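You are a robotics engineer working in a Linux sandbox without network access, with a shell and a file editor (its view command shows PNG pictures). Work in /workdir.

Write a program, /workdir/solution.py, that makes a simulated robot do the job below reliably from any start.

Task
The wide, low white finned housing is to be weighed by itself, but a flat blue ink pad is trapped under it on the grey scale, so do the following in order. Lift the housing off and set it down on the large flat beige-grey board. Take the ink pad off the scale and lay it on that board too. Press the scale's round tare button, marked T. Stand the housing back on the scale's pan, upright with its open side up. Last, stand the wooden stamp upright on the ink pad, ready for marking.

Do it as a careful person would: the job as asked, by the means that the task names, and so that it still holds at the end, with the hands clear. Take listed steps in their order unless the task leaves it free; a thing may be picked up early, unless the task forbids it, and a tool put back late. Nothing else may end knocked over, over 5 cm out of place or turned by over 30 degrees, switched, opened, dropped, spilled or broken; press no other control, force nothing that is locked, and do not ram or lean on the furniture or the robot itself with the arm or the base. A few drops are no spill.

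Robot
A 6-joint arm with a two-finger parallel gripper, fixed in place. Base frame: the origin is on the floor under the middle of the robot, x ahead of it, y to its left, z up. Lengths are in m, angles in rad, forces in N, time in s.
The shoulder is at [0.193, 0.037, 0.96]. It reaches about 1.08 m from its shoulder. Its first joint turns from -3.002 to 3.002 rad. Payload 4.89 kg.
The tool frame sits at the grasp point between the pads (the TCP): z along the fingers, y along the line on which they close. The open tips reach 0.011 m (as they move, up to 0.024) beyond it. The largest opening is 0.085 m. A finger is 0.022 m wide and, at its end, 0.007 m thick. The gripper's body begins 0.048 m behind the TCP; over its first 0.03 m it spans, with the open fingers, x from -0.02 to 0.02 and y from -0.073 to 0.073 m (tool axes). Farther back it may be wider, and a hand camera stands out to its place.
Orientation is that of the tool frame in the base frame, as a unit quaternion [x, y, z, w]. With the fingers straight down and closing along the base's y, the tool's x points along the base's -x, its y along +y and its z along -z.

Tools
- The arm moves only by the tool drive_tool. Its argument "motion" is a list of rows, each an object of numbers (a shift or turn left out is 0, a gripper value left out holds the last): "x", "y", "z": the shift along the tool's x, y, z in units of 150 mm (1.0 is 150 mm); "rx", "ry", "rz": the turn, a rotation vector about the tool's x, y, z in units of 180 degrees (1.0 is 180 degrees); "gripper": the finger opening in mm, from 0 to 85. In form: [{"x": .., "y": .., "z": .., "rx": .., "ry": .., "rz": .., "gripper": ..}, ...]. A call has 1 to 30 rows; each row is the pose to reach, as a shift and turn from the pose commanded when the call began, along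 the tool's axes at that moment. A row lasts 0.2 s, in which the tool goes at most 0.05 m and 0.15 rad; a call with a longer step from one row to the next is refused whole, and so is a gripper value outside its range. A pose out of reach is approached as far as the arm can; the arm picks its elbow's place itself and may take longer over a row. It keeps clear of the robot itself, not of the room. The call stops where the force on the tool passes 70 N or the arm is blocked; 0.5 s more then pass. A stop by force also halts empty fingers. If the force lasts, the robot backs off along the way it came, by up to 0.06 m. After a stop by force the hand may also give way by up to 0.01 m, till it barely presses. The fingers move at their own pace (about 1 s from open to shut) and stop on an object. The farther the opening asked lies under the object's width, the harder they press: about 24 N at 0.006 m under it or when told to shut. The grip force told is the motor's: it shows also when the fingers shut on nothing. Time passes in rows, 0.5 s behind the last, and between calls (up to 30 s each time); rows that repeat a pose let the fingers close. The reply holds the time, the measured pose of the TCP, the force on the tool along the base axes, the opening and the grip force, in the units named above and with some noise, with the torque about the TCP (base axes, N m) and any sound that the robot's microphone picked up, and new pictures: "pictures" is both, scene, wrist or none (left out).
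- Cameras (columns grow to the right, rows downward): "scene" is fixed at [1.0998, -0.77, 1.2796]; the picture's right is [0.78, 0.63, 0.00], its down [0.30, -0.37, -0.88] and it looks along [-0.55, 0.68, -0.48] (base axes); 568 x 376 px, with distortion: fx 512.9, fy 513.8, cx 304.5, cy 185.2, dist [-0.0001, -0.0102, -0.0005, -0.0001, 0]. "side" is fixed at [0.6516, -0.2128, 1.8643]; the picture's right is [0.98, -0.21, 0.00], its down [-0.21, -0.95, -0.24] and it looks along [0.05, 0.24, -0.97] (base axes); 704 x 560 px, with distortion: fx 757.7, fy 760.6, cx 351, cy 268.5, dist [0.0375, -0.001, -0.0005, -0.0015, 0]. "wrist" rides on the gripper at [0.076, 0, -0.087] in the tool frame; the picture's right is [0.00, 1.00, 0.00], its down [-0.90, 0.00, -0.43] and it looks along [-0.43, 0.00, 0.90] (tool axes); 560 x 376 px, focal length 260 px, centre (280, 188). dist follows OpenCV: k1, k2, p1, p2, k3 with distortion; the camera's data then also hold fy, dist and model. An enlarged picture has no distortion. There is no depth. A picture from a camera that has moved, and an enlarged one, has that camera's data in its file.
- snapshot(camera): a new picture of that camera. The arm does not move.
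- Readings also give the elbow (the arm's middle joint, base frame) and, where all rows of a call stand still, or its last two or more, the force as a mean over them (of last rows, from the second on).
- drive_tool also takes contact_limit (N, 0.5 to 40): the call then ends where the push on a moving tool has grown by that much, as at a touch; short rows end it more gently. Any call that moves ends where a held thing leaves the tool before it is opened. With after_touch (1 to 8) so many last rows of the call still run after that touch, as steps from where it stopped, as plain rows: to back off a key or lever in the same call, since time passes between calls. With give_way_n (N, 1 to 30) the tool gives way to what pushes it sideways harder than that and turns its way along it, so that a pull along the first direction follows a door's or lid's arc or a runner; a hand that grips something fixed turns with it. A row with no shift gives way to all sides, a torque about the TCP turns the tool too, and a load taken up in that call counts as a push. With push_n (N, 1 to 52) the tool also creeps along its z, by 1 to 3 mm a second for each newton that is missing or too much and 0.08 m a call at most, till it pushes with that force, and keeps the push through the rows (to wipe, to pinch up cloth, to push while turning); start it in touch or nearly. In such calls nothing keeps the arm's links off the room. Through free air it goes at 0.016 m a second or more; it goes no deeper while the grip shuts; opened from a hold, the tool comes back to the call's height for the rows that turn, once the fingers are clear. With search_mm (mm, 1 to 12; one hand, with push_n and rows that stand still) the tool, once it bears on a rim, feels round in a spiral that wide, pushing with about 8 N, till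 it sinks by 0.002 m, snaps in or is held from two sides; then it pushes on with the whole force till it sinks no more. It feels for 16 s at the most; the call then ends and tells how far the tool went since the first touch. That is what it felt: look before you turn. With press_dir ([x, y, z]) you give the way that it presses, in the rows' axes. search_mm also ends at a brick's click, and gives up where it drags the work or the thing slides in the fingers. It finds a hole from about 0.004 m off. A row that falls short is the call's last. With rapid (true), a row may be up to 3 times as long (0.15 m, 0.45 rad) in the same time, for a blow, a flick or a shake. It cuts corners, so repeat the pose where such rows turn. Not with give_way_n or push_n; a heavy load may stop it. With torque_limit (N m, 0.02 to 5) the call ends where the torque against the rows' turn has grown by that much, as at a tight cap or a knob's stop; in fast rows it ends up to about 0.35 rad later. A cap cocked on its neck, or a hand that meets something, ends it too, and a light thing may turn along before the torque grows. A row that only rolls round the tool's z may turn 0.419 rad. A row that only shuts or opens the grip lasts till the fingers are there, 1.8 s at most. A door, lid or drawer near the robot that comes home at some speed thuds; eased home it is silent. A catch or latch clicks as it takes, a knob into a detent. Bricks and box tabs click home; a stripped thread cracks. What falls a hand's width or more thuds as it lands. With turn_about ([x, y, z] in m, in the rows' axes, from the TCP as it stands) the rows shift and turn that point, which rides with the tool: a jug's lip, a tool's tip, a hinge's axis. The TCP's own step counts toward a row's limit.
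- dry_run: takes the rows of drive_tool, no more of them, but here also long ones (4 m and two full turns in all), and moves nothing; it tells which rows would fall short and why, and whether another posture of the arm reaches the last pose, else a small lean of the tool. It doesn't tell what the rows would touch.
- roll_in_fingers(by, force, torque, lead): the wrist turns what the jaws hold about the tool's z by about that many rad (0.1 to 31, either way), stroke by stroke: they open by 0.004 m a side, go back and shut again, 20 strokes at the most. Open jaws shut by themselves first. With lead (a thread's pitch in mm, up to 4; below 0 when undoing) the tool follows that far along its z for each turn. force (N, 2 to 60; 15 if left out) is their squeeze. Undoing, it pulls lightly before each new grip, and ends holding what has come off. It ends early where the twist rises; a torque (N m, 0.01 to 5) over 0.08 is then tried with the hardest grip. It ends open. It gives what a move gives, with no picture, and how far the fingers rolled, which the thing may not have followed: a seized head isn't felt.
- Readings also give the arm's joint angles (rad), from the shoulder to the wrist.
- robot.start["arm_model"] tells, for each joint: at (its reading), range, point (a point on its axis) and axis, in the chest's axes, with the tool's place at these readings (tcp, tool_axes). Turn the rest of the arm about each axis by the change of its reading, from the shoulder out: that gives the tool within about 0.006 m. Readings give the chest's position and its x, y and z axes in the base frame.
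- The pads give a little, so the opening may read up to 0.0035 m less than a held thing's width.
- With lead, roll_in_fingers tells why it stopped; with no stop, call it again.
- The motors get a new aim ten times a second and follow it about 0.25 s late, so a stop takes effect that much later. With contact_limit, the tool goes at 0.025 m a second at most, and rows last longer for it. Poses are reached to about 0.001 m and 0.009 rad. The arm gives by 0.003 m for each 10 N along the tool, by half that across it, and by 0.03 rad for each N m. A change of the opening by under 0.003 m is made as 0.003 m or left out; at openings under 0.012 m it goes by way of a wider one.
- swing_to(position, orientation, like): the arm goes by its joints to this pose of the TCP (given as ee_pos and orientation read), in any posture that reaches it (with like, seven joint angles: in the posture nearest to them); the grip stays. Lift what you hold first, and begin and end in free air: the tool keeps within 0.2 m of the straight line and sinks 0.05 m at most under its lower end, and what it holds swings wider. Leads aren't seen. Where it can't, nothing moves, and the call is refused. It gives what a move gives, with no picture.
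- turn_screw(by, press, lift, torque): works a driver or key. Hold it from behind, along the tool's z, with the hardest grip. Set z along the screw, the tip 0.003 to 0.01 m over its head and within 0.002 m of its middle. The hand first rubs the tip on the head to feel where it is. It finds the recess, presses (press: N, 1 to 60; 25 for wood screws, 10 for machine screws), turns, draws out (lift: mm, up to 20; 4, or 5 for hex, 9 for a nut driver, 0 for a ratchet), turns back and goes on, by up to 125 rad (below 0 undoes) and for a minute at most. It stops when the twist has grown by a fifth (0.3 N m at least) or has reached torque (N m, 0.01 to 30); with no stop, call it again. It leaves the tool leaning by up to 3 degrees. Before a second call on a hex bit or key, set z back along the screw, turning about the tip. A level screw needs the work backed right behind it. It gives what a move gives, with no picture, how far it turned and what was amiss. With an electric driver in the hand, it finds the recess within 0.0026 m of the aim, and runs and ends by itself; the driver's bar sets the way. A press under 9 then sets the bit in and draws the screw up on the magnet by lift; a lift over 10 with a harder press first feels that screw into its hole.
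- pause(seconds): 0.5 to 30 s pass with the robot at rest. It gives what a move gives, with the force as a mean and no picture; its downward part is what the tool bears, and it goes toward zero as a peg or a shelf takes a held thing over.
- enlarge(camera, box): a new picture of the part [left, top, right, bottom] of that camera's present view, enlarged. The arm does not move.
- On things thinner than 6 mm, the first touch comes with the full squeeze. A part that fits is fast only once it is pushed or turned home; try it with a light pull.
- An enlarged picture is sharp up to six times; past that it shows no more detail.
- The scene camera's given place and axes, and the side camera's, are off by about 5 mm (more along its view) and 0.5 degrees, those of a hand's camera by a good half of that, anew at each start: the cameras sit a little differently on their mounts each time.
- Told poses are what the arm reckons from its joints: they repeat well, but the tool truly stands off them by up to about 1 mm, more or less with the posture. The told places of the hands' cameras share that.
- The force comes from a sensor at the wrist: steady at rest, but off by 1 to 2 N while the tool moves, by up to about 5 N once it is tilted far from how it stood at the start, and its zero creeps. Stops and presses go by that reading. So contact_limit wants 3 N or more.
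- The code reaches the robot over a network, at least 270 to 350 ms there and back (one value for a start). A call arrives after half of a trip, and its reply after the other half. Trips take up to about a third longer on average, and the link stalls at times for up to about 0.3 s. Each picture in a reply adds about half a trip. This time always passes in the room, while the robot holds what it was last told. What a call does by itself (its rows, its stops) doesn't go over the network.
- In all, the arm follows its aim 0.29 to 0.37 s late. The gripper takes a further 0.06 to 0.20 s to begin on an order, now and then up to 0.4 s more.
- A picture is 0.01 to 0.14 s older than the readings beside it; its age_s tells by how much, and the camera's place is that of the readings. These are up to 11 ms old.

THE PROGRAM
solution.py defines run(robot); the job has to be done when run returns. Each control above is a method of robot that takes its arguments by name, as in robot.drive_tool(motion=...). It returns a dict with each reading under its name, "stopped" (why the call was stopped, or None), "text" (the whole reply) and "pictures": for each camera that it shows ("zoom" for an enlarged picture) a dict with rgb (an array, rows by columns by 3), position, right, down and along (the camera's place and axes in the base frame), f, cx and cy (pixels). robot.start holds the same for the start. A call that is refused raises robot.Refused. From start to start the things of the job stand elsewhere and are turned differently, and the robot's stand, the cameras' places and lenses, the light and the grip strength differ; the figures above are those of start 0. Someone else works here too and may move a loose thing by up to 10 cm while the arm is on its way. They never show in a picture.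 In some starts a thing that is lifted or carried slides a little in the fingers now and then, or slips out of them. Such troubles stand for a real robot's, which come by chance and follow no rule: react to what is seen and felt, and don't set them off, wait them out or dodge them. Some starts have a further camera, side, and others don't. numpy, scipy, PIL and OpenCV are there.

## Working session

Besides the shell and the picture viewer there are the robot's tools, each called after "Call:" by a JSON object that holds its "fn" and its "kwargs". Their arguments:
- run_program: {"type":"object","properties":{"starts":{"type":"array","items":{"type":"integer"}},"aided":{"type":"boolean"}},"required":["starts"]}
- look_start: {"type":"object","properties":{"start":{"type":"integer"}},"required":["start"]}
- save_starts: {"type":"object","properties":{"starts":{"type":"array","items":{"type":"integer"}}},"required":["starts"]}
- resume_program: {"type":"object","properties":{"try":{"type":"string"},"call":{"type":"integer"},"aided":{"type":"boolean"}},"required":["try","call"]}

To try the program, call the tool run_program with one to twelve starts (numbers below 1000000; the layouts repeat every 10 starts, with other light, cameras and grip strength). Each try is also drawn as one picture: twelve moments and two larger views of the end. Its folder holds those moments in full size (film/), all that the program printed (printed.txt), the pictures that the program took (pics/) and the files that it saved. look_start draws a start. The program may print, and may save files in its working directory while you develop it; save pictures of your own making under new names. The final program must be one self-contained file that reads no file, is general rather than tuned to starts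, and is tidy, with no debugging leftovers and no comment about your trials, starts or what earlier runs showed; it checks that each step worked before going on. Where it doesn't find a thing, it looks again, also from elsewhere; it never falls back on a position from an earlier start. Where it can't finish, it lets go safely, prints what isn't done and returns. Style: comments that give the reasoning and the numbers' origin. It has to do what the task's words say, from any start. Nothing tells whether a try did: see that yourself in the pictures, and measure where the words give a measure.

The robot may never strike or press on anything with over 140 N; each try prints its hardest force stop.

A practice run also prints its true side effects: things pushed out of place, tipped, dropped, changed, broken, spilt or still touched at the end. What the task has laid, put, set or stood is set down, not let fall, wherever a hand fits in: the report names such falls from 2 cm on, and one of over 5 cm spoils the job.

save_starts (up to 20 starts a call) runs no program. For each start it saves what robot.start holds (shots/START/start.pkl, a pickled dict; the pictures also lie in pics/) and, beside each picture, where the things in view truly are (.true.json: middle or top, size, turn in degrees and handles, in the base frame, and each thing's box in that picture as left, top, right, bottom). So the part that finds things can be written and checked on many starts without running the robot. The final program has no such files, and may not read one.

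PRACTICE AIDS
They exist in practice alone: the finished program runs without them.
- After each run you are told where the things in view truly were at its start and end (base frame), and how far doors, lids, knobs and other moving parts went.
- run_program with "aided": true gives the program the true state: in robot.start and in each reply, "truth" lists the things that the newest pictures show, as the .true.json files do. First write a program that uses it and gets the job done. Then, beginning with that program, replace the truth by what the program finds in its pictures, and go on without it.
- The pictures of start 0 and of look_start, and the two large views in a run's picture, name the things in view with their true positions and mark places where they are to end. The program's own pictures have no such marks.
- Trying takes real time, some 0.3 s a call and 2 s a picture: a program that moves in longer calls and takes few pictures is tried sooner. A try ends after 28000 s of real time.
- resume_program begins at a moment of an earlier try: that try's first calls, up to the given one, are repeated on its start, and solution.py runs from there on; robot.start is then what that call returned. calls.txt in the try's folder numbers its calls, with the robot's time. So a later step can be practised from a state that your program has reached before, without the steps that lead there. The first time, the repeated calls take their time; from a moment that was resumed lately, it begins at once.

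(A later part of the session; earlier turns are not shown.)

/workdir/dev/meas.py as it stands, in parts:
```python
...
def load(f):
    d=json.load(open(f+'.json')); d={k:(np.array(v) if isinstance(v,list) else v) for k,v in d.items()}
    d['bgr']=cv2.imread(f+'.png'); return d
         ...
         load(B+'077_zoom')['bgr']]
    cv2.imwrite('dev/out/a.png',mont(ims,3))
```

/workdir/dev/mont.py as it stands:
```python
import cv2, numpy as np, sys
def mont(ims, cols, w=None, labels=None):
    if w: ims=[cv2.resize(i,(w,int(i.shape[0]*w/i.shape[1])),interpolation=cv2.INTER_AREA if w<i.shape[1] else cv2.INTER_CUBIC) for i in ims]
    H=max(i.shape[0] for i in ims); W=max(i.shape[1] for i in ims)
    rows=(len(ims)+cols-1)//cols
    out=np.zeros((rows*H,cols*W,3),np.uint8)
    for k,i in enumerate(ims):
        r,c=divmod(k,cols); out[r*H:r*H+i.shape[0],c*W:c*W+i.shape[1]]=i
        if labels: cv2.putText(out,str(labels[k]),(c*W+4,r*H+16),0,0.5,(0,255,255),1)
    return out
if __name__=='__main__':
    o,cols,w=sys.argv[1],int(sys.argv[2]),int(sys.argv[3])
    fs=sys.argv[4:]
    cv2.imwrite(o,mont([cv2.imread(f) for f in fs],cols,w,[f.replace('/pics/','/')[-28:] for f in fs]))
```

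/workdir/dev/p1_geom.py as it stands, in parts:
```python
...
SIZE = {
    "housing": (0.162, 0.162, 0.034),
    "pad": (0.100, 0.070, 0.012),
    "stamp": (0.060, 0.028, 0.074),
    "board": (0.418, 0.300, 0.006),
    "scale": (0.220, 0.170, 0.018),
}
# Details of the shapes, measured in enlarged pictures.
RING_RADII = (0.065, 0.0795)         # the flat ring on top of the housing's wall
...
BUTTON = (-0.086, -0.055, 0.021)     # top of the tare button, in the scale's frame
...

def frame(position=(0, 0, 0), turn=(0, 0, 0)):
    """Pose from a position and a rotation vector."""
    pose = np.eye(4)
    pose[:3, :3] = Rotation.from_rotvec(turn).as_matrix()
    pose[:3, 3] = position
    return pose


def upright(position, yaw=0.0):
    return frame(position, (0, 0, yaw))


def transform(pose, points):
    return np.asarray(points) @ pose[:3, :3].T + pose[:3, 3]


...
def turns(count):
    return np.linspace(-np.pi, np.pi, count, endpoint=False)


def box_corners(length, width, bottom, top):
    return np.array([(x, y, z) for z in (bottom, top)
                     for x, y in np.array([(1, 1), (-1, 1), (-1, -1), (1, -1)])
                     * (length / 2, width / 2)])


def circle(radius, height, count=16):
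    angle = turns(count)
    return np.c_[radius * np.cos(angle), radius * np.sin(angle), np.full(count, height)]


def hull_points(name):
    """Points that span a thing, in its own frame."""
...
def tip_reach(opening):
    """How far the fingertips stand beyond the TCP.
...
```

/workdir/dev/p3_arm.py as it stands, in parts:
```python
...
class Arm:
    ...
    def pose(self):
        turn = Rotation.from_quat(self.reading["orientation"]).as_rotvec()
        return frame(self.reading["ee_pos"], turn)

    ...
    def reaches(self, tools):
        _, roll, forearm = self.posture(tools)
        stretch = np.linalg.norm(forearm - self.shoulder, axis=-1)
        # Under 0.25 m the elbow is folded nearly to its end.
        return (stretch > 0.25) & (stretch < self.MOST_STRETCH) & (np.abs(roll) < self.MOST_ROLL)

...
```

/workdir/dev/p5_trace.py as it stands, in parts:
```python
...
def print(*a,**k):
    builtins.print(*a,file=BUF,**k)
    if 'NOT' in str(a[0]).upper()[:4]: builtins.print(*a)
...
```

```bash
cd /workdir; cat > dev/p2_eye.py <<'E'

# ---------------------------------------------------------------------------- vision

# Mixes of red, green and blue. Only their steps across edges are used, never their levels,
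# so neither the exposure nor a colour cast matters much.
LIGHT, WARM, GREEN, BLUE = range(4)
MIXES = np.array([(1 / 3, 1 / 3, 1 / 3), (1, -0.5, -0.5), (-0.5, 1, -0.5), (-0.5, -0.5, 1)], "f4")
# The least slope (grey levels a pixel) that counts as an edge; about twice the grain's.
LEAST_SLOPE = np.array([2.0, 1.0, 1.0, 2.0])


def round_edge(radius, centre, mix, sign, count):
    """Rows of point, normal, mix. The mix falls along the normal: outwards if sign is 1."""
    outward = circle(1, 0, count)
    return np.c_[centre + radius * outward, sign * outward, np.full(count, mix)]


def square_edge(length, width, centre, mix, spacing, corner):
    """As round_edge, for a rectangle's sides without its corners; the mix falls outwards."""
    rows = []
    for normal, depth, span in (((1, 0), length, width), ((0, 1), width, length)):
        for sign in (1, -1):
            x, y = sign * np.array(normal)
            for at in np.linspace(corner - span / 2, span / 2 - corner, round(span / spacing)):
                point = np.add(centre, (x * depth / 2 - y * at, y * depth / 2 + x * at, 0))
                rows.append((*point, x, y, 0, mix))
    return np.array(rows)


# What is seen of each flat-topped thing: the white ring; the blue felt; the beige board on the
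# blue-green table; the scale's grey plate with its green display and its black button.
EDGES = {
    "housing": np.r_[round_edge(RING_RADII[1], (0, 0, 0.034), LIGHT, 1, 72),
                     round_edge(RING_RADII[0], (0, 0, 0.034), LIGHT, -1, 48)],
    "pad": square_edge(0.092, 0.062, (0, 0, 0.012), BLUE, 0.004, 0.004),
    "board": square_edge(0.418, 0.300, (0, 0, 0.006), WARM, 0.012, 0.02),
    "scale": np.r_[square_edge(0.220, 0.170, (0, 0, 0.018), WARM, 0.010, 0.022),
                   square_edge(0.024, 0.061, (-0.086, 0, 0.018), GREEN, 0.005, 0.004),
                   round_edge(0.009, BUTTON, LIGHT, -1, 16)],
}
# For the first search: the turns that look different, and the grid's pitch.
SEARCH = {"housing": ([0.0], 0.004), "pad": (turns(40)[20:], 0.003),
          "board": (turns(100)[50:], 0.008), "scale": (turns(72), 0.005)}
# Height and radius along the stamp's turned handle.
HANDLE = ((0.019, 0.009), (0.030, 0.006), (0.044, 0.007), (0.057, 0.0135), (0.066, 0.0135),
          (0.074, 0.008))
HANDLE_RINGS = [circle(radius, height) for height, radius in HANDLE]
# The stamp's convex parts as (corners, is wood), from its foot up: rubber, block, handle.
STAMP_PARTS = [(box_corners(0.056, 0.024, 0, 0.003), 0), (box_corners(0.060, 0.028, 0.003, 0.019), 1),
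               *((np.r_[low, high], 1) for low, high in zip(HANDLE_RINGS, HANDLE_RINGS[1:]))]
STAMP_LABEL = np.array([(x, -0.014, z) for x in (-0.029, 0.029) for z in (0.003, 0.019)])
# Turns in which the stamp can rest: upright, on either long side, on an end and its knob.
STAMP_RESTS = ((0, 0, 0), (np.pi / 2, 0, 0), (-np.pi / 2, 0, 0), (0, 1.94, 0), (0, -1.94, 0))


def nudged(name, pose, change):
    """The pose, shifted by change[:3] and turned about the thing's middle by change[3:]."""
    middle = transform(pose, (0, 0, SIZE[name][2] / 2))
    return frame(middle + change[:3], change[3:]) @ frame(-middle) @ pose


def fill_hull(canvas, pixels, value):
    # Corners go to OpenCV in sixteenths of a pixel.
    hull = cv2.convexHull(np.round(np.clip(pixels, -4000, 4000) * 16).astype(np.int32))
    cv2.fillConvexPoly(canvas, hull, value, shift=4)


def sample(image, pixels):
    """Values of an image at a two-dimensional array of (column, row) places."""
    return cv2.remap(image, pixels.astype("f4"), None, cv2.INTER_LINEAR,
                     borderMode=cv2.BORDER_REPLICATE)


class View:
    """One picture of the wrist camera."""

    def __init__(self, reply, mount_error):
        picture = reply["pictures"]["wrist"]
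        self.told = np.eye(4)
        self.told[:3] = np.array([picture[key] for key in ("right", "down", "along", "position")]).T
        self.camera = self.told @ mount_error
        self.focal = picture["f"]
        self.centre = np.array([picture["cx"], picture["cy"]]) - 0.5
        self.rgb = cv2.GaussianBlur(picture["rgb"].astype("f4"), (0, 0), 0.8)
        self.mixes = self.rgb @ MIXES.T
        self.tool = frame(reply["ee_pos"], Rotation.from_quat(reply["orientation"]).as_rotvec())
        self.opening = reply["opening"]

    def project(self, points, camera=None):
        camera = self.camera if camera is None else camera
        local = (points - camera[:3, 3]) @ camera[:3, :3]
        return self.centre + self.focal * local[..., :2] / np.maximum(local[..., 2:], 0.01)

    def point_at(self, pixel, height):
        """Where the line of sight through a pixel comes down to a height."""
        ray = self.camera[:3, :3] @ np.r_[(pixel - self.centre) / self.focal, 1]
        return self.camera[:3, 3] + ray * (height - self.camera[2, 3]) / min(ray[2], -0.05)

    def unhidden(self, others):
        """1 where neither the fingers nor the other things (name: pose) block the view."""
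        hidden = np.zeros(self.rgb.shape[:2], np.uint8)
        side, tip = self.opening / 2, tip_reach(self.opening)
        # Cross-sections of a finger from its tip back: half width, inner y, outer y, z.
        sections = ((0.011, side, side + 0.008, tip), (0.011, side, side + 0.014, tip - 0.038),
                    (0.018, 0.5 * side, side + 0.028, tip - 0.052), (0.020, 0.0, 0.075, -0.065))
        for sign in (-1, 1):
            rings = [np.array([(x, sign * y, z) for x in (-half, half) for y in (inner, outer)])
                     for half, inner, outer, z in sections]
            for front, back in zip(rings, rings[1:]):
                fill_hull(hidden, self.project(transform(self.tool, np.r_[front, back])), 1)
        for name, pose in others.items():
            fill_hull(hidden, self.project(transform(pose, hull_points(name))), 1)
        hidden[[0, -1]] = hidden[:, [0, -1]] = 1
        return (1 - cv2.dilate(hidden, np.ones((7, 7), np.uint8))).astype("f4")

    def edges_near(self, name, pose, unhidden, reach):
        """Seek each point of a thing's edges within reach pixels of where the pose puts it.

        Gives the places found, the edges' normals, which points are in sight, and which are sharp.
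        """
        edges = EDGES[name]
        at = self.project(transform(pose, edges[:, :3]))
        along = self.project(transform(pose, edges[:, :3] + np.cross((0, 0, 1e-4), edges[:, 3:6]))) - at
        along /= np.maximum(np.linalg.norm(along, axis=1, keepdims=True), 1e-12)
        normals = np.c_[-along[:, 1], along[:, 0]]
        offsets = np.arange(-reach - 1, reach + 1.01, 0.5)
        line = at[:, None] + offsets[:, None] * normals[:, None]
        profile = sum(sample(self.mixes, line + step * along[:, None]) for step in (-1.5, 0, 1.5)) / 3
        mix, index = edges[:, 6].astype(int), np.arange(len(edges))
        profile = profile[index, :, mix]
        slope = profile[:, :-2] - profile[:, 2:]
        # Of two edges of like strength the nearer one wins.
        peak = 1 + (slope * np.exp(-0.5 * (offsets[1:-1] / reach) ** 2))[:, 1:-1].argmax(axis=1)
        before, top, after = (slope[index, peak + step] for step in (-1, 0, 1))
        fine = np.clip(0.5 * (after - before) / np.maximum(2 * top - before - after, 1e-3), -1, 1)
        found = at + (offsets[1 + peak] + 0.5 * fine)[:, None] * normals
        in_sight = sample(unhidden, at[None])[0] > 0.5
        sharp = in_sight & (top > LEAST_SLOPE[mix]) & (sample(unhidden, found[None])[0] > 0.5)
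        return found, normals, in_sight, sharp

    def likely_places(self, name, foot_height, unhidden):
        """(score, pose) of the places on a level plane where the picture has the thing's edges."""
        edges, (yaws, pitch) = EDGES[name], SEARCH[name]
        height = foot_height + SIZE[name][2]
        rows, columns = unhidden.shape
        span = np.array([self.point_at(np.array(pixel), height)[:2] for pixel in
                         ((0, 0), (columns, 0), (0, rows), (columns, rows))])
        # Nothing to be handled can be farther off than the arm reaches.
        low, high = np.clip([span.min(axis=0), span.max(axis=0)], (0.25, -0.75), (1.25, 0.75))
        if (high - low).min() < 0.05:
            return []
        x, y = np.meshgrid(np.arange(low[0], high[0], pitch), np.arange(low[1], high[1], pitch))
        pixels = self.project(np.dstack([x, y, np.full(x.shape, height)]))
        plan, valid = sample(self.mixes, pixels), sample(unhidden, pixels)
        border = int(np.abs(edges[:, :2]).max() * 1.5 / pitch) + 1
        falls = {}
        for mix in np.unique(edges[:, 6]).astype(int):
            smooth = cv2.GaussianBlur(plan[..., mix], (0, 0), 1.0)
            fall = -np.array(np.gradient(smooth))[::-1]
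            # Strong edges count no more than clear ones, so that shape decides, not contrast.
            fall *= valid / (np.hypot(*fall) + 1.5 * LEAST_SLOPE[mix])
            falls[mix] = np.pad(fall, ((0, 0), (border, border), (border, border)))
        best, best_yaw = np.full(x.shape, -np.inf), np.zeros(x.shape)
        for yaw in yaws:
            turn, score = upright((0, 0, 0), yaw)[:2, :2], np.zeros(x.shape, "f4")
            for edge in edges:
                column, row = border + np.round(turn @ edge[:2] / pitch).astype(int)
                part = falls[int(edge[6])][:, row:row + x.shape[0], column:column + x.shape[1]]
                normal = (turn @ edge[3:5]).astype("f4")
                score += normal[0] * part[0] + normal[1] * part[1]
            best_yaw[score > best] = yaw
            best = np.maximum(best, score)
        peaks = np.argwhere(best == cv2.dilate(best, np.ones((9, 9), np.uint8)))
        peaks = sorted(map(tuple, peaks), key=lambda peak: -best[peak])[:2]
        return [(best[peak], upright((x[peak], y[peak], foot_height), best_yaw[peak]))
                for peak in peaks]

    def wood(self):
        """1 on the stamp's orange wood, 0 elsewhere.

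        Red exceeds blue by 55 to 75 % of the red on the wood, by 35 % at most on the board.
        """
        red, green, blue = np.moveaxis(self.rgb, 2, 0)
        return np.clip(((red - blue) / (red + 8) - 0.36) / 0.14, 0, 1) * (red > 1.12 * green)

    def draw_stamp(self, pose, corner, shape, scale):
        """The wood that the stamp would show at pose, in a window scaled by scale."""
        canvas = np.zeros((2 * shape[0], 2 * shape[1]), np.uint8)
        eye = transform(np.linalg.inv(pose), self.camera[:3, 3])

        def paint(corners, value):
            pixels = self.project(transform(pose, corners))
            fill_hull(canvas, (pixels - corner + 0.5) * 2 * scale - 0.5, 255 * value)

        # The parts are stacked along the stamp's z: paint the farthest in z first.
        for corners, value in sorted(STAMP_PARTS, key=lambda part: -np.abs(
                eye[2] - np.clip(eye[2], part[0][0, 2], part[0][-1, 2]))):
            paint(corners, value)
            if corners is STAMP_PARTS[1][0] and eye[1] < STAMP_LABEL[0, 1]:
                paint(STAMP_LABEL, 0)
        return cv2.resize(canvas, shape[::-1], interpolation=cv2.INTER_AREA).astype("f4") / 255


def fit_edges(name, pose, views, masks, spread, reaches, mount_spread=None):
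    """Move pose until the thing's edges lie on those in the views.

    spread tells how far it is expected to shift and turn. With mount_spread the camera's
    error on its mount is fitted as well. Gives the pose, that error, the share of the points
    in sight that lie on an edge, and the share in sight.
    """
    points = EDGES[name][:, :3]
    scale = np.r_[spread, mount_spread] if mount_spread is not None else np.array(spread)

    def misses(values, found):
        placed = transform(nudged(name, pose, values[:6] * spread), points)
        mount = frame(*(values * scale)[6:].reshape(2, 3)) if len(values) > 6 else None
        return [((view.project(placed, None if mount is None else view.told @ mount) - places)
                 * normals).sum(axis=1) for view, (places, normals, _, _) in zip(views, found)]

    def residuals(values, found, softness):
        miss = np.concatenate([m[f[3]] for m, f in zip(misses(values, found), found)])
        # Far misses are other edges, and count only by their logarithm.
        return np.r_[np.sign(miss) * softness * np.sqrt(np.log1p((miss / softness) ** 2)), values]

    values = np.zeros(len(scale))
    mount = np.eye(4)
    for reach in reaches:
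        found = [view.edges_near(name, nudged(name, pose, values[:6] * spread), mask, reach)
                 for view, mask in zip(views, masks)]
        values = least_squares(residuals, values, args=(found, reach / 4), max_nfev=12).x
        if mount_spread is not None:
            mount = frame(*(values * scale)[6:].reshape(2, 3))
            for view in views:
                view.camera = view.told @ mount
    hits = sum((f[3] & (np.abs(m) < 1.2)).sum() for m, f in zip(misses(values, found), found))
    in_sight = sum(f[2].sum() for f in found)
    return (nudged(name, pose, values[:6] * spread), mount, hits / max(in_sight, 1),
            in_sight / len(points) / len(views))


def fit_stamp(view, unhidden, poses, spread):
    """Fit the stamp's outline to the wood in the picture, from the best of the given poses.

    Gives the pose, how well the two overlap (0 to 1), and the share of the stamp in sight.
    """
    pixels = np.concatenate([view.project(transform(pose, hull_points("stamp"))) for pose in poses])
    size = np.array(unhidden.shape[::-1])
    margin = 0.2 * np.ptp(pixels, axis=0).max()
    corner = np.clip(pixels.min(axis=0) - margin, 0, size - 8).astype(int)
    end = np.clip(pixels.max(axis=0) + margin, corner + 8, size).astype(int)
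    scale = min(2.0, 110 / (end - corner).max())
    window = np.s_[corner[1]:end[1], corner[0]:end[0]]
    wood, weight = (cv2.resize(image[window], None, fx=scale, fy=scale, interpolation=cv2.INTER_AREA)
                    for image in (view.wood().astype("f4"), unhidden))
    # Wood is believed wherever it shows; its absence only where nothing hides the stamp.
    weight = np.maximum(weight, wood > 0.5)

    def overlap(pose):
        drawn = view.draw_stamp(pose, corner, wood.shape, scale) * weight
        return np.minimum(drawn, wood).sum() / max(np.maximum(drawn, wood).sum(), 1)

    def residuals(values, pose, blur):
        drawn = view.draw_stamp(nudged("stamp", pose, values * spread), corner, wood.shape, scale)
        return np.r_[0.5 * cv2.GaussianBlur((drawn - wood) * weight, (0, 0), blur).ravel(), values]

    def slopes(values, pose, blur):
        # The drawing has whole pixels, so differences are taken over 0.5 mm and 1 degree.
        steps = np.diag(np.repeat((0.0005, 0.017), 3) / spread)
        return np.array([(residuals(values + step, pose, blur) - residuals(values - step, pose, blur))
                         / (2 * step.sum()) for step in steps]).T

    fits = []
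    for pose in sorted(poses, key=overlap, reverse=True)[:5]:
        values = np.zeros(6)
        for blur in (3.0, 1.0):
            values = least_squares(residuals, values, slopes, args=(pose, blur), max_nfev=10).x
        fits.append(((residuals(values, pose, 1.0) ** 2).sum(), nudged("stamp", pose, values * spread)))
    pose = min(fits, key=lambda fit: fit[0])[1]
    outline = view.project(transform(pose, np.r_[hull_points("stamp"), *HANDLE_RINGS[1:3]]))
    return pose, overlap(pose), (sample(unhidden, outline[None]) > 0.5).mean()

E
cat > dev/data.py <<'E'
import pickle, glob, sys, os, cv2, numpy as np, importlib.util
sys.path.insert(0,'/workdir/dev')
from mont import mont
NAMES={'housing':'wide downlight housing','pad':'ink pad','stamp':'rubber stamp','board':'grey work board','scale':'kitchen scale pan'}
def module(*parts):
    src=''.join(open('/workdir/dev/'+p).read() for p in parts)
    open('/workdir/dev/_m.py','w').write(src)
    sp=importlib.util.spec_from_file_location('m','/workdir/dev/_m.py'); m=importlib.util.module_from_spec(sp); sp.loader.exec_module(m); return m
def truths(m,r):
    out={}
    T={o['name']:o for o in r.get('truth',[])}
    for n,k in NAMES.items():
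        o=T.get(k)
        if o is None: continue
        if n=='scale': out[n]=(m.upright(np.array(o['top'])-m.PAN,0.0),0)
        else: out[n]=(m.upright(np.array(o['centre'])-(0,0,m.SIZE[n][2]/2),np.radians(o['yaw'])),o['tilt'])
    return out
E
cat > dev/t_cal.py <<'E'
from data import *
import time
m=module('p1_geom.py','p2_eye.py')
np.set_printoptions(precision=1,suppress=True,linewidth=200)
ims=[]
for f in sorted(glob.glob('runs/00[45]_*/log.pkl')):
    L=pickle.load(open(f,'rb')); C=[r for r in L if r['tag']=='calib']
    T=truths(m,C[0])
    out=[]
    for name in ('scale','housing'):
        views=[m.View(r,np.eye(4)) for r in C]
        masks=[v.unhidden({'housing':T['housing'][0]} if name=='scale' else {}) for v in views]
        t=time.time()
        pose,mount,hit,vis=m.fit_edges(name,T[name][0],views,masks,(0.02,0.02,0.02,0.002,0.002,0.1),(10,6,3,2,2),(0.004,)*3+(0.006,)*3)
        print(f[5:17],name[:5],'err',1000*(pose[:3,3]-T[name][0][:3,3]),'mount',1000*mount[:3,3],np.degrees(m.Rotation.from_matrix(mount[:3,:3]).as_rotvec())*10,'hit %.2f vis %.2f t %.1f'%(hit,vis,time.time()-t))
        if name=='scale' and len(ims)<4:
            v=views[len(ims)]; im=C[len(ims)]['pictures']['wrist']['rgb'][...,::-1].copy(); mk=masks[len(ims)]
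            im[mk<0.5]=im[mk<0.5]*0.7+(0,0,50); im=cv2.resize(im,None,fx=1.5,fy=1.5,interpolation=cv2.INTER_CUBIC)
            fo,no,s,sh=v.edges_near(name,pose,mk,2)
            for p,a in zip(fo,sh): cv2.circle(im,tuple(np.round((p+.5)*1.5-.5).astype(int)),1,(0,255,0) if a else (255,0,0),-1)
            ims.append(im)
cv2.imwrite('dev/out/a.png',mont(ims,2))
E
PYTHONPATH=dev python3 dev/t_cal.py
```

```text
Traceback (most recent call last):
  File "/workdir/dev/t_cal.py", line 1, in <module>
    from data import *
  File "/workdir/dev/data.py", line 1, in <module>
    import pickle, glob, sys, os, cv2, numpy as np, importlib.util
ModuleNotFoundError: No module named 'cv2'
```

View /workdir/dev/out/a.png

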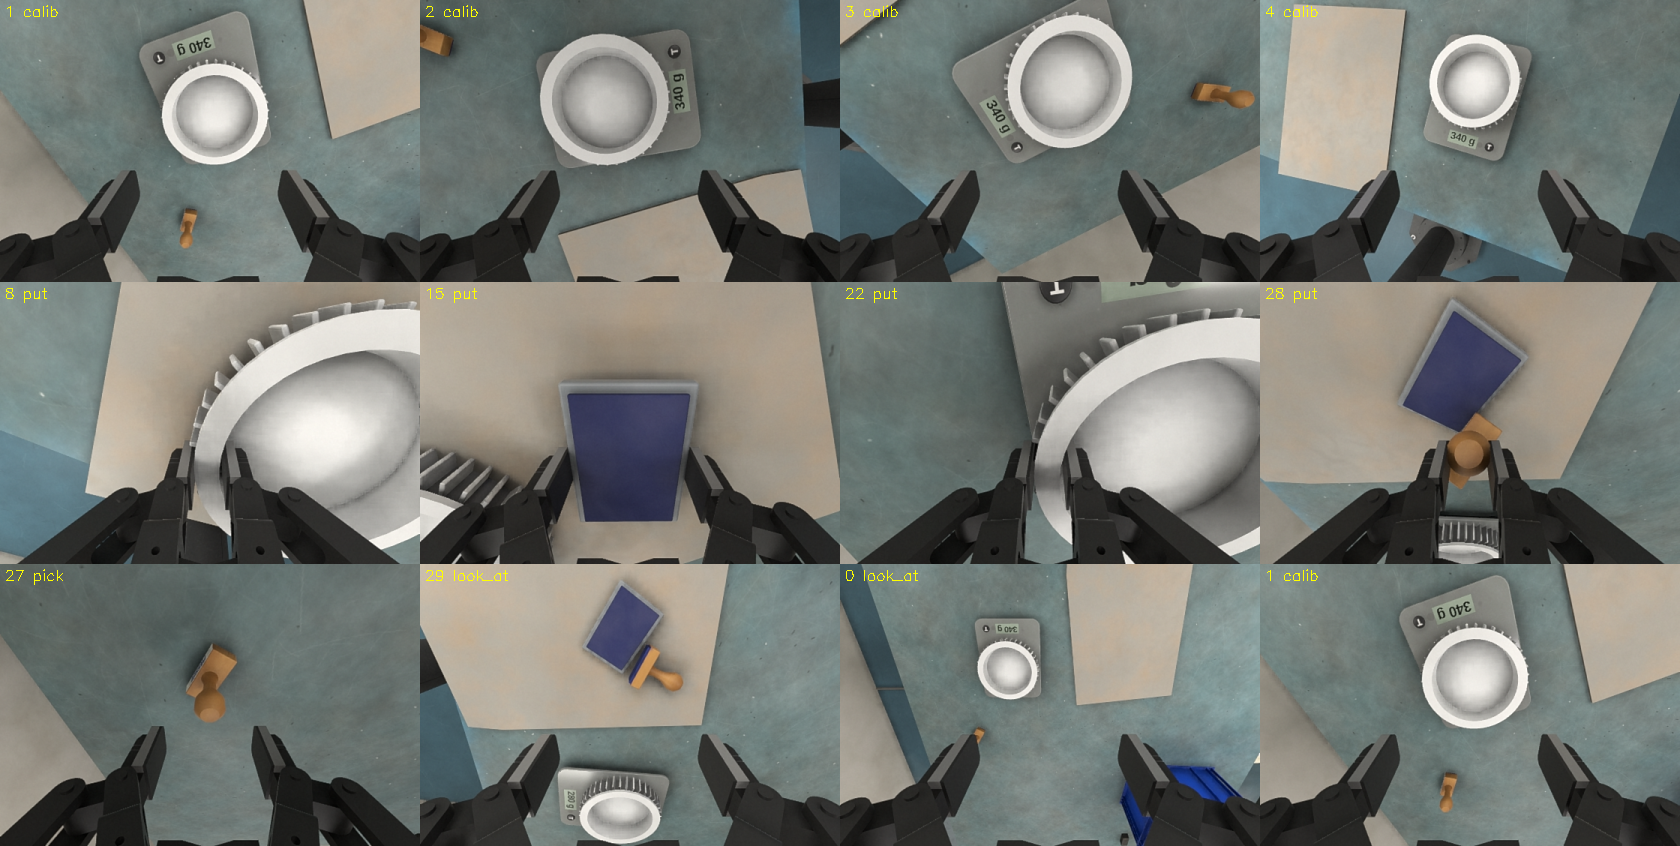

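```bash
cd /workdir; python3 dev/t_cal.py
```

```text
Traceback (most recent call last):
  File "/workdir/dev/t_cal.py", line 11, in <module>
    views=[m.View(r,np.eye(4)) for r in C]
           ~~~~~~^^^^^^^^^^^^^
  File "/workdir/dev/_m.py", line 224, in __init__
    self.tool = frame(reply["ee_pos"], Rotation.from_quat(reply["orientation"]).as_rotvec())
                      ~~~~~^^^^^^^^^^
KeyError: 'ee_pos'
```

View /workdir/dev/out/a.png

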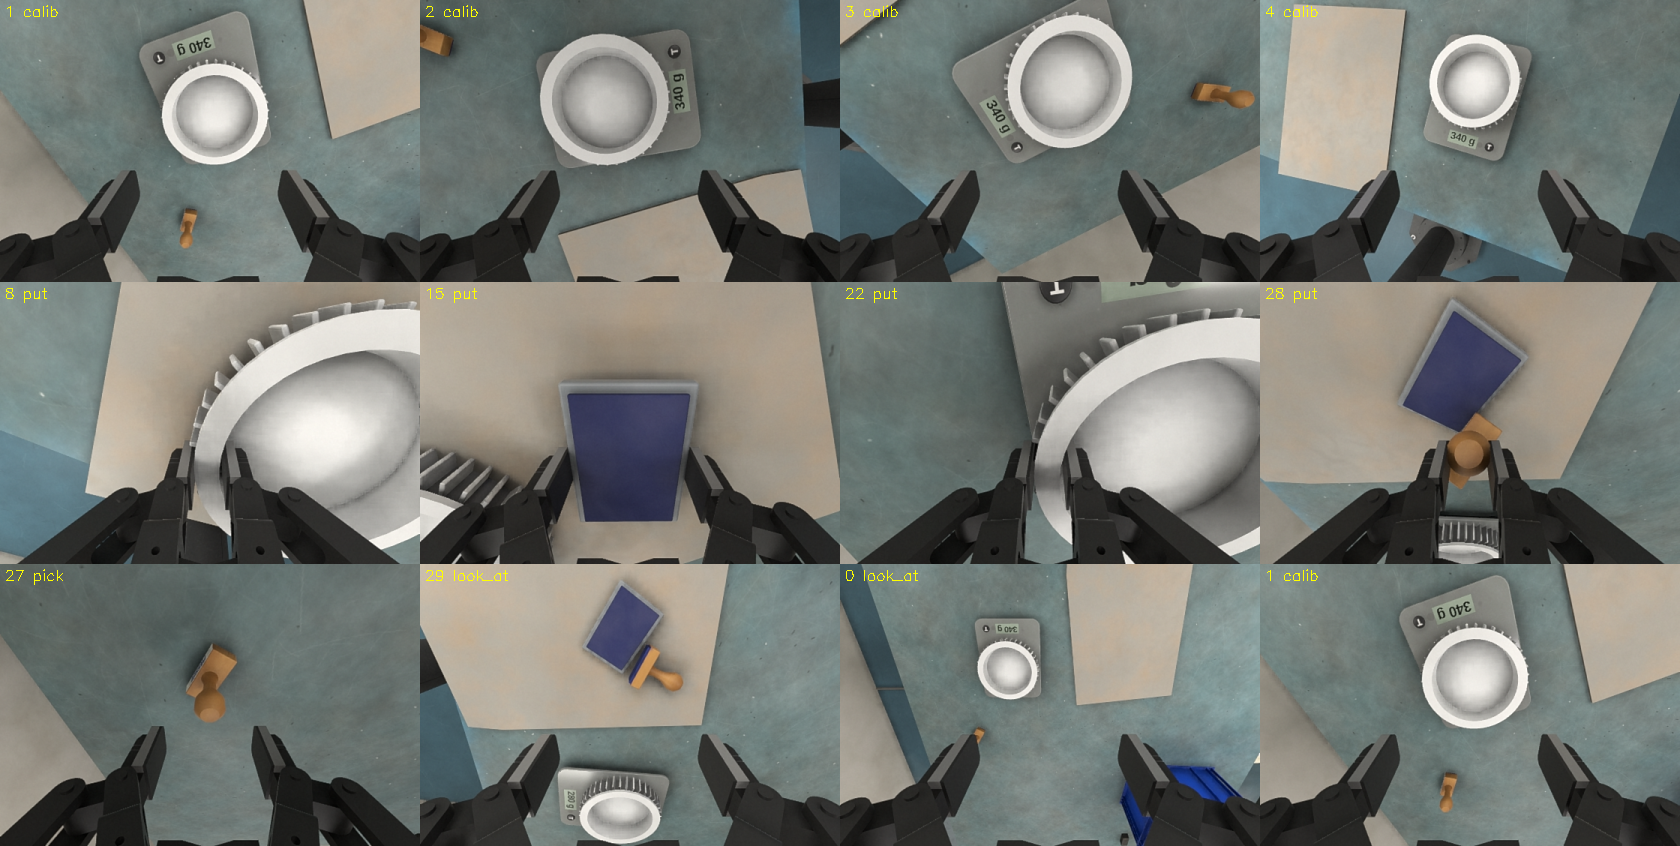

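```bash
cd /workdir && ls -la . dev runs | head -100 && cat dev/p1_geom.py
```

```text
.:
total 60
drwxr-xr-x  7 agent agent  4096 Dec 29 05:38 .
drwxr-xr-x 22 root  root   4096 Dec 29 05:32 ..
drwxr-xr-x  3 agent agent  4096 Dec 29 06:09 dev
drwxr-xr-x  2 agent agent  4096 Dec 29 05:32 pics
drwxr-xr-x 16 agent agent  4096 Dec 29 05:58 runs
drwxr-xr-x 22 agent agent  4096 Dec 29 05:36 shots
-rw-r--r--  1 agent agent 30776 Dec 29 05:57 solution.py
drwxr-xr-x  3 agent agent  4096 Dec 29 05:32 start0

dev:
total 124
drwxr-xr-x 3 agent agent  4096 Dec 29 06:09 .
drwxr-xr-x 7 agent agent  4096 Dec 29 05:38 ..
-rw-r--r-- 1 agent agent 20767 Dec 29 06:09 _m.py
-rw-r--r-- 1 agent agent  2496 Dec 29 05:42 base.py
-rw-r--r-- 1 agent agent   883 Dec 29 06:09 data.py
-rw-r--r-- 1 agent agent  2122 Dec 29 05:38 ex1.py
-rw-r--r-- 1 agent agent  2467 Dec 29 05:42 ex2.py
-rw-r--r-- 1 agent agent  1735 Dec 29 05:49 meas.py
-rw-r--r-- 1 agent agent   771 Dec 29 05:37 mont.py
drwxr-xr-x 2 agent agent  4096 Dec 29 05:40 out
-rw-r--r-- 1 agent agent  5096 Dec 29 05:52 p1_geom.py
-rw-r--r-- 1 agent agent   896 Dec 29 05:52 p2_aided.py
-rw-r--r-- 1 agent agent 15671 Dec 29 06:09 p2_eye.py
-rw-r--r-- 1 agent agent  4985 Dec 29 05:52 p3_arm.py
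-rw-r--r-- 1 agent agent 18473 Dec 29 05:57 p4_job.py
-rw-r--r-- 1 agent agent  1326 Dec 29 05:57 p5_trace.py
-rw-r--r-- 1 agent agent  1356 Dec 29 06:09 t_cal.py

runs:
total 64
drwxr-xr-x 16 agent agent 4096 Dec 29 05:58 .
drwxr-xr-x  7 agent agent 4096 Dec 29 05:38 ..
drwxr-xr-x  4 agent agent 4096 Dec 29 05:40 002_start3
drwxr-xr-x  4 agent agent 4096 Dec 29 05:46 003_start3
drwxr-xr-x  4 agent agent 4096 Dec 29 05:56 004_start0
drwxr-xr-x  4 agent agent 4096 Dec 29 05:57 004_start4
drwxr-xr-x  4 agent agent 4096 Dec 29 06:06 005_start0
drwxr-xr-x  4 agent agent 4096 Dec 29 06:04 005_start1
drwxr-xr-x  4 agent agent 4096 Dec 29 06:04 005_start14
drwxr-xr-x  4 agent agent 4096 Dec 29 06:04 005_start2
drwxr-xr-x  4 agent agent 4096 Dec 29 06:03 005_start3
drwxr-xr-x  4 agent agent 4096 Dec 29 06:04 005_start5
drwxr-xr-x  4 agent agent 4096 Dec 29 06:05 005_start6
drwxr-xr-x  4 agent agent 4096 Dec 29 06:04 005_start7
drwxr-xr-x  4 agent agent 4096 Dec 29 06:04 005_start8
drwxr-xr-x  4 agent agent 4096 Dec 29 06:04 005_start9
"""Weigh the housing by itself, then stand the stamp on the ink pad.

The wrist camera finds each thing by fitting its known shape. Every move of a thing goes
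look, grip, carry low, set down by touch, look again, and is repeated if that last look
does not show it in its place. Poses are 4x4 matrices in the base frame, lengths are in m.
"""
import cv2
import numpy as np
from scipy.optimize import least_squares
from scipy.spatial.transform import Rotation

# Length, width and height. A thing's frame is at the middle of its foot, z up, x lengthwise.
SIZE = {
    "housing": (0.162, 0.162, 0.034),
    "pad": (0.100, 0.070, 0.012),
    "stamp": (0.060, 0.028, 0.074),
    "board": (0.418, 0.300, 0.006),
    "scale": (0.220, 0.170, 0.018),
}
# Details of the shapes, measured in enlarged pictures.
RING_RADII = (0.065, 0.0795)         # the flat ring on top of the housing's wall
PAN = (0.018, 0.0, 0.018)            # middle of the pan, in the scale's frame
BUTTON = (-0.086, -0.055, 0.021)     # top of the tare button, in the scale's frame
KNOB_HEIGHT = 0.061                  # middle of the widest band of the stamp's knob
USUAL_TABLE_HEIGHT = 0.76            # starts the first search; the height is then measured


class Unfinished(Exception):
    """A step could not be done; the message tells why."""


# ---------------------------------------------------------------------------- geometry

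def frame(position=(0, 0, 0), turn=(0, 0, 0)):
    """Pose from a position and a rotation vector."""
    pose = np.eye(4)
    pose[:3, :3] = Rotation.from_rotvec(turn).as_matrix()
    pose[:3, 3] = position
    return pose


def upright(position, yaw=0.0):
    return frame(position, (0, 0, yaw))


def transform(pose, points):
    return np.asarray(points) @ pose[:3, :3].T + pose[:3, 3]


def yaw_of(pose):
    return np.arctan2(pose[1, 0] - pose[0, 1], pose[0, 0] + pose[1, 1])


def tilt_of(pose):
    return np.arccos(np.clip(pose[2, 2], -1, 1))


def difference(a, b):
    """Distance and angle between two poses."""
    return (np.linalg.norm(a[:3, 3] - b[:3, 3]),
            Rotation.from_matrix(a[:3, :3].T @ b[:3, :3]).magnitude())


def turns(count):
    return np.linspace(-np.pi, np.pi, count, endpoint=False)


def box_corners(length, width, bottom, top):
    return np.array([(x, y, z) for z in (bottom, top)
                     for x, y in np.array([(1, 1), (-1, 1), (-1, -1), (1, -1)])
                     * (length / 2, width / 2)])


def circle(radius, height, count=16):
    angle = turns(count)
    return np.c_[radius * np.cos(angle), radius * np.sin(angle), np.full(count, height)]


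def hull_points(name):
    """Points that span a thing, in its own frame."""
    length, width, height = SIZE[name]
    if name == "housing":
        return np.r_[circle(length / 2, 0), circle(length / 2, height)]
    if name == "stamp":
        return np.r_[box_corners(length, width, 0, 0.019), circle(0.013, height - 0.004, 8)]
    return box_corners(length, width, 0, height)


def distance_to(name, pose, points):
    """Level distance from points to a thing's footprint; below zero inside it."""
    length, width, height = SIZE[name]
    offset = points[..., :2] - transform(pose, (0, 0, height / 2))[:2]
    if name in ("housing", "stamp"):
        radius = np.linalg.norm(transform(pose, hull_points(name))[:, :2]
                                - transform(pose, (0, 0, height / 2))[:2], axis=1).max()
        return np.linalg.norm(offset, axis=-1) - radius
    beyond = np.abs(offset @ upright((0, 0, 0), yaw_of(pose))[:2, :2]) - (length / 2, width / 2)
    return np.linalg.norm(np.maximum(beyond, 0), axis=-1) + np.minimum(beyond.max(axis=-1), 0)


def top_of(name, pose):
    return transform(pose, hull_points(name))[:, 2].max()


# ---------------------------------------------------------------------------- the hand's shape

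FINGERS_DOWN = frame(turn=(0, np.pi, 0))
OPEN = 0.085


def hand_pose(position, yaw=0.0, lean=0.0, roll=0.0):
    """Tool pose whose camera faces along yaw; a positive lean swings the fingers that way."""
    return upright(position, yaw) @ frame(turn=(roll, -lean, 0)) @ FINGERS_DOWN


def backed_off(tool, distance):
    return tool @ frame((0, 0, -distance))


def tip_reach(opening):
    """How far the fingertips stand beyond the TCP.

    The fingers swing on 0.057 m links: 0.011 m when open, 0.024 m at the most.
    """
    sine = (opening / 2 - 0.0065) / 0.0572
    return 0.0238 - 0.0572 * (1 - np.sqrt(1 - sine ** 2))


def hand_balls(opening):
    """Rows of x, y, z, radius (tool frame) that cover fingers, links, camera and wrist."""
    side, tip = opening / 2, tip_reach(opening)
    finger = [(0.006, side + 0.005, tip - 0.005, 0.005), (-0.006, side + 0.005, tip - 0.005, 0.005),
              (0, side + 0.008, tip - 0.025, 0.012), (0, side + 0.015, tip - 0.050, 0.020),
              (0, 0.053, -0.068, 0.022)]
    body = [(0.078, 0, -0.10, 0.022), (-0.046, 0, -0.10, 0.022), (0, 0, -0.12, 0.045),
            (0, 0, -0.18, 0.050), (0, 0, -0.24, 0.065)]
    return np.r_[finger, np.array(finger) * (1, -1, 1, 1), body]
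```

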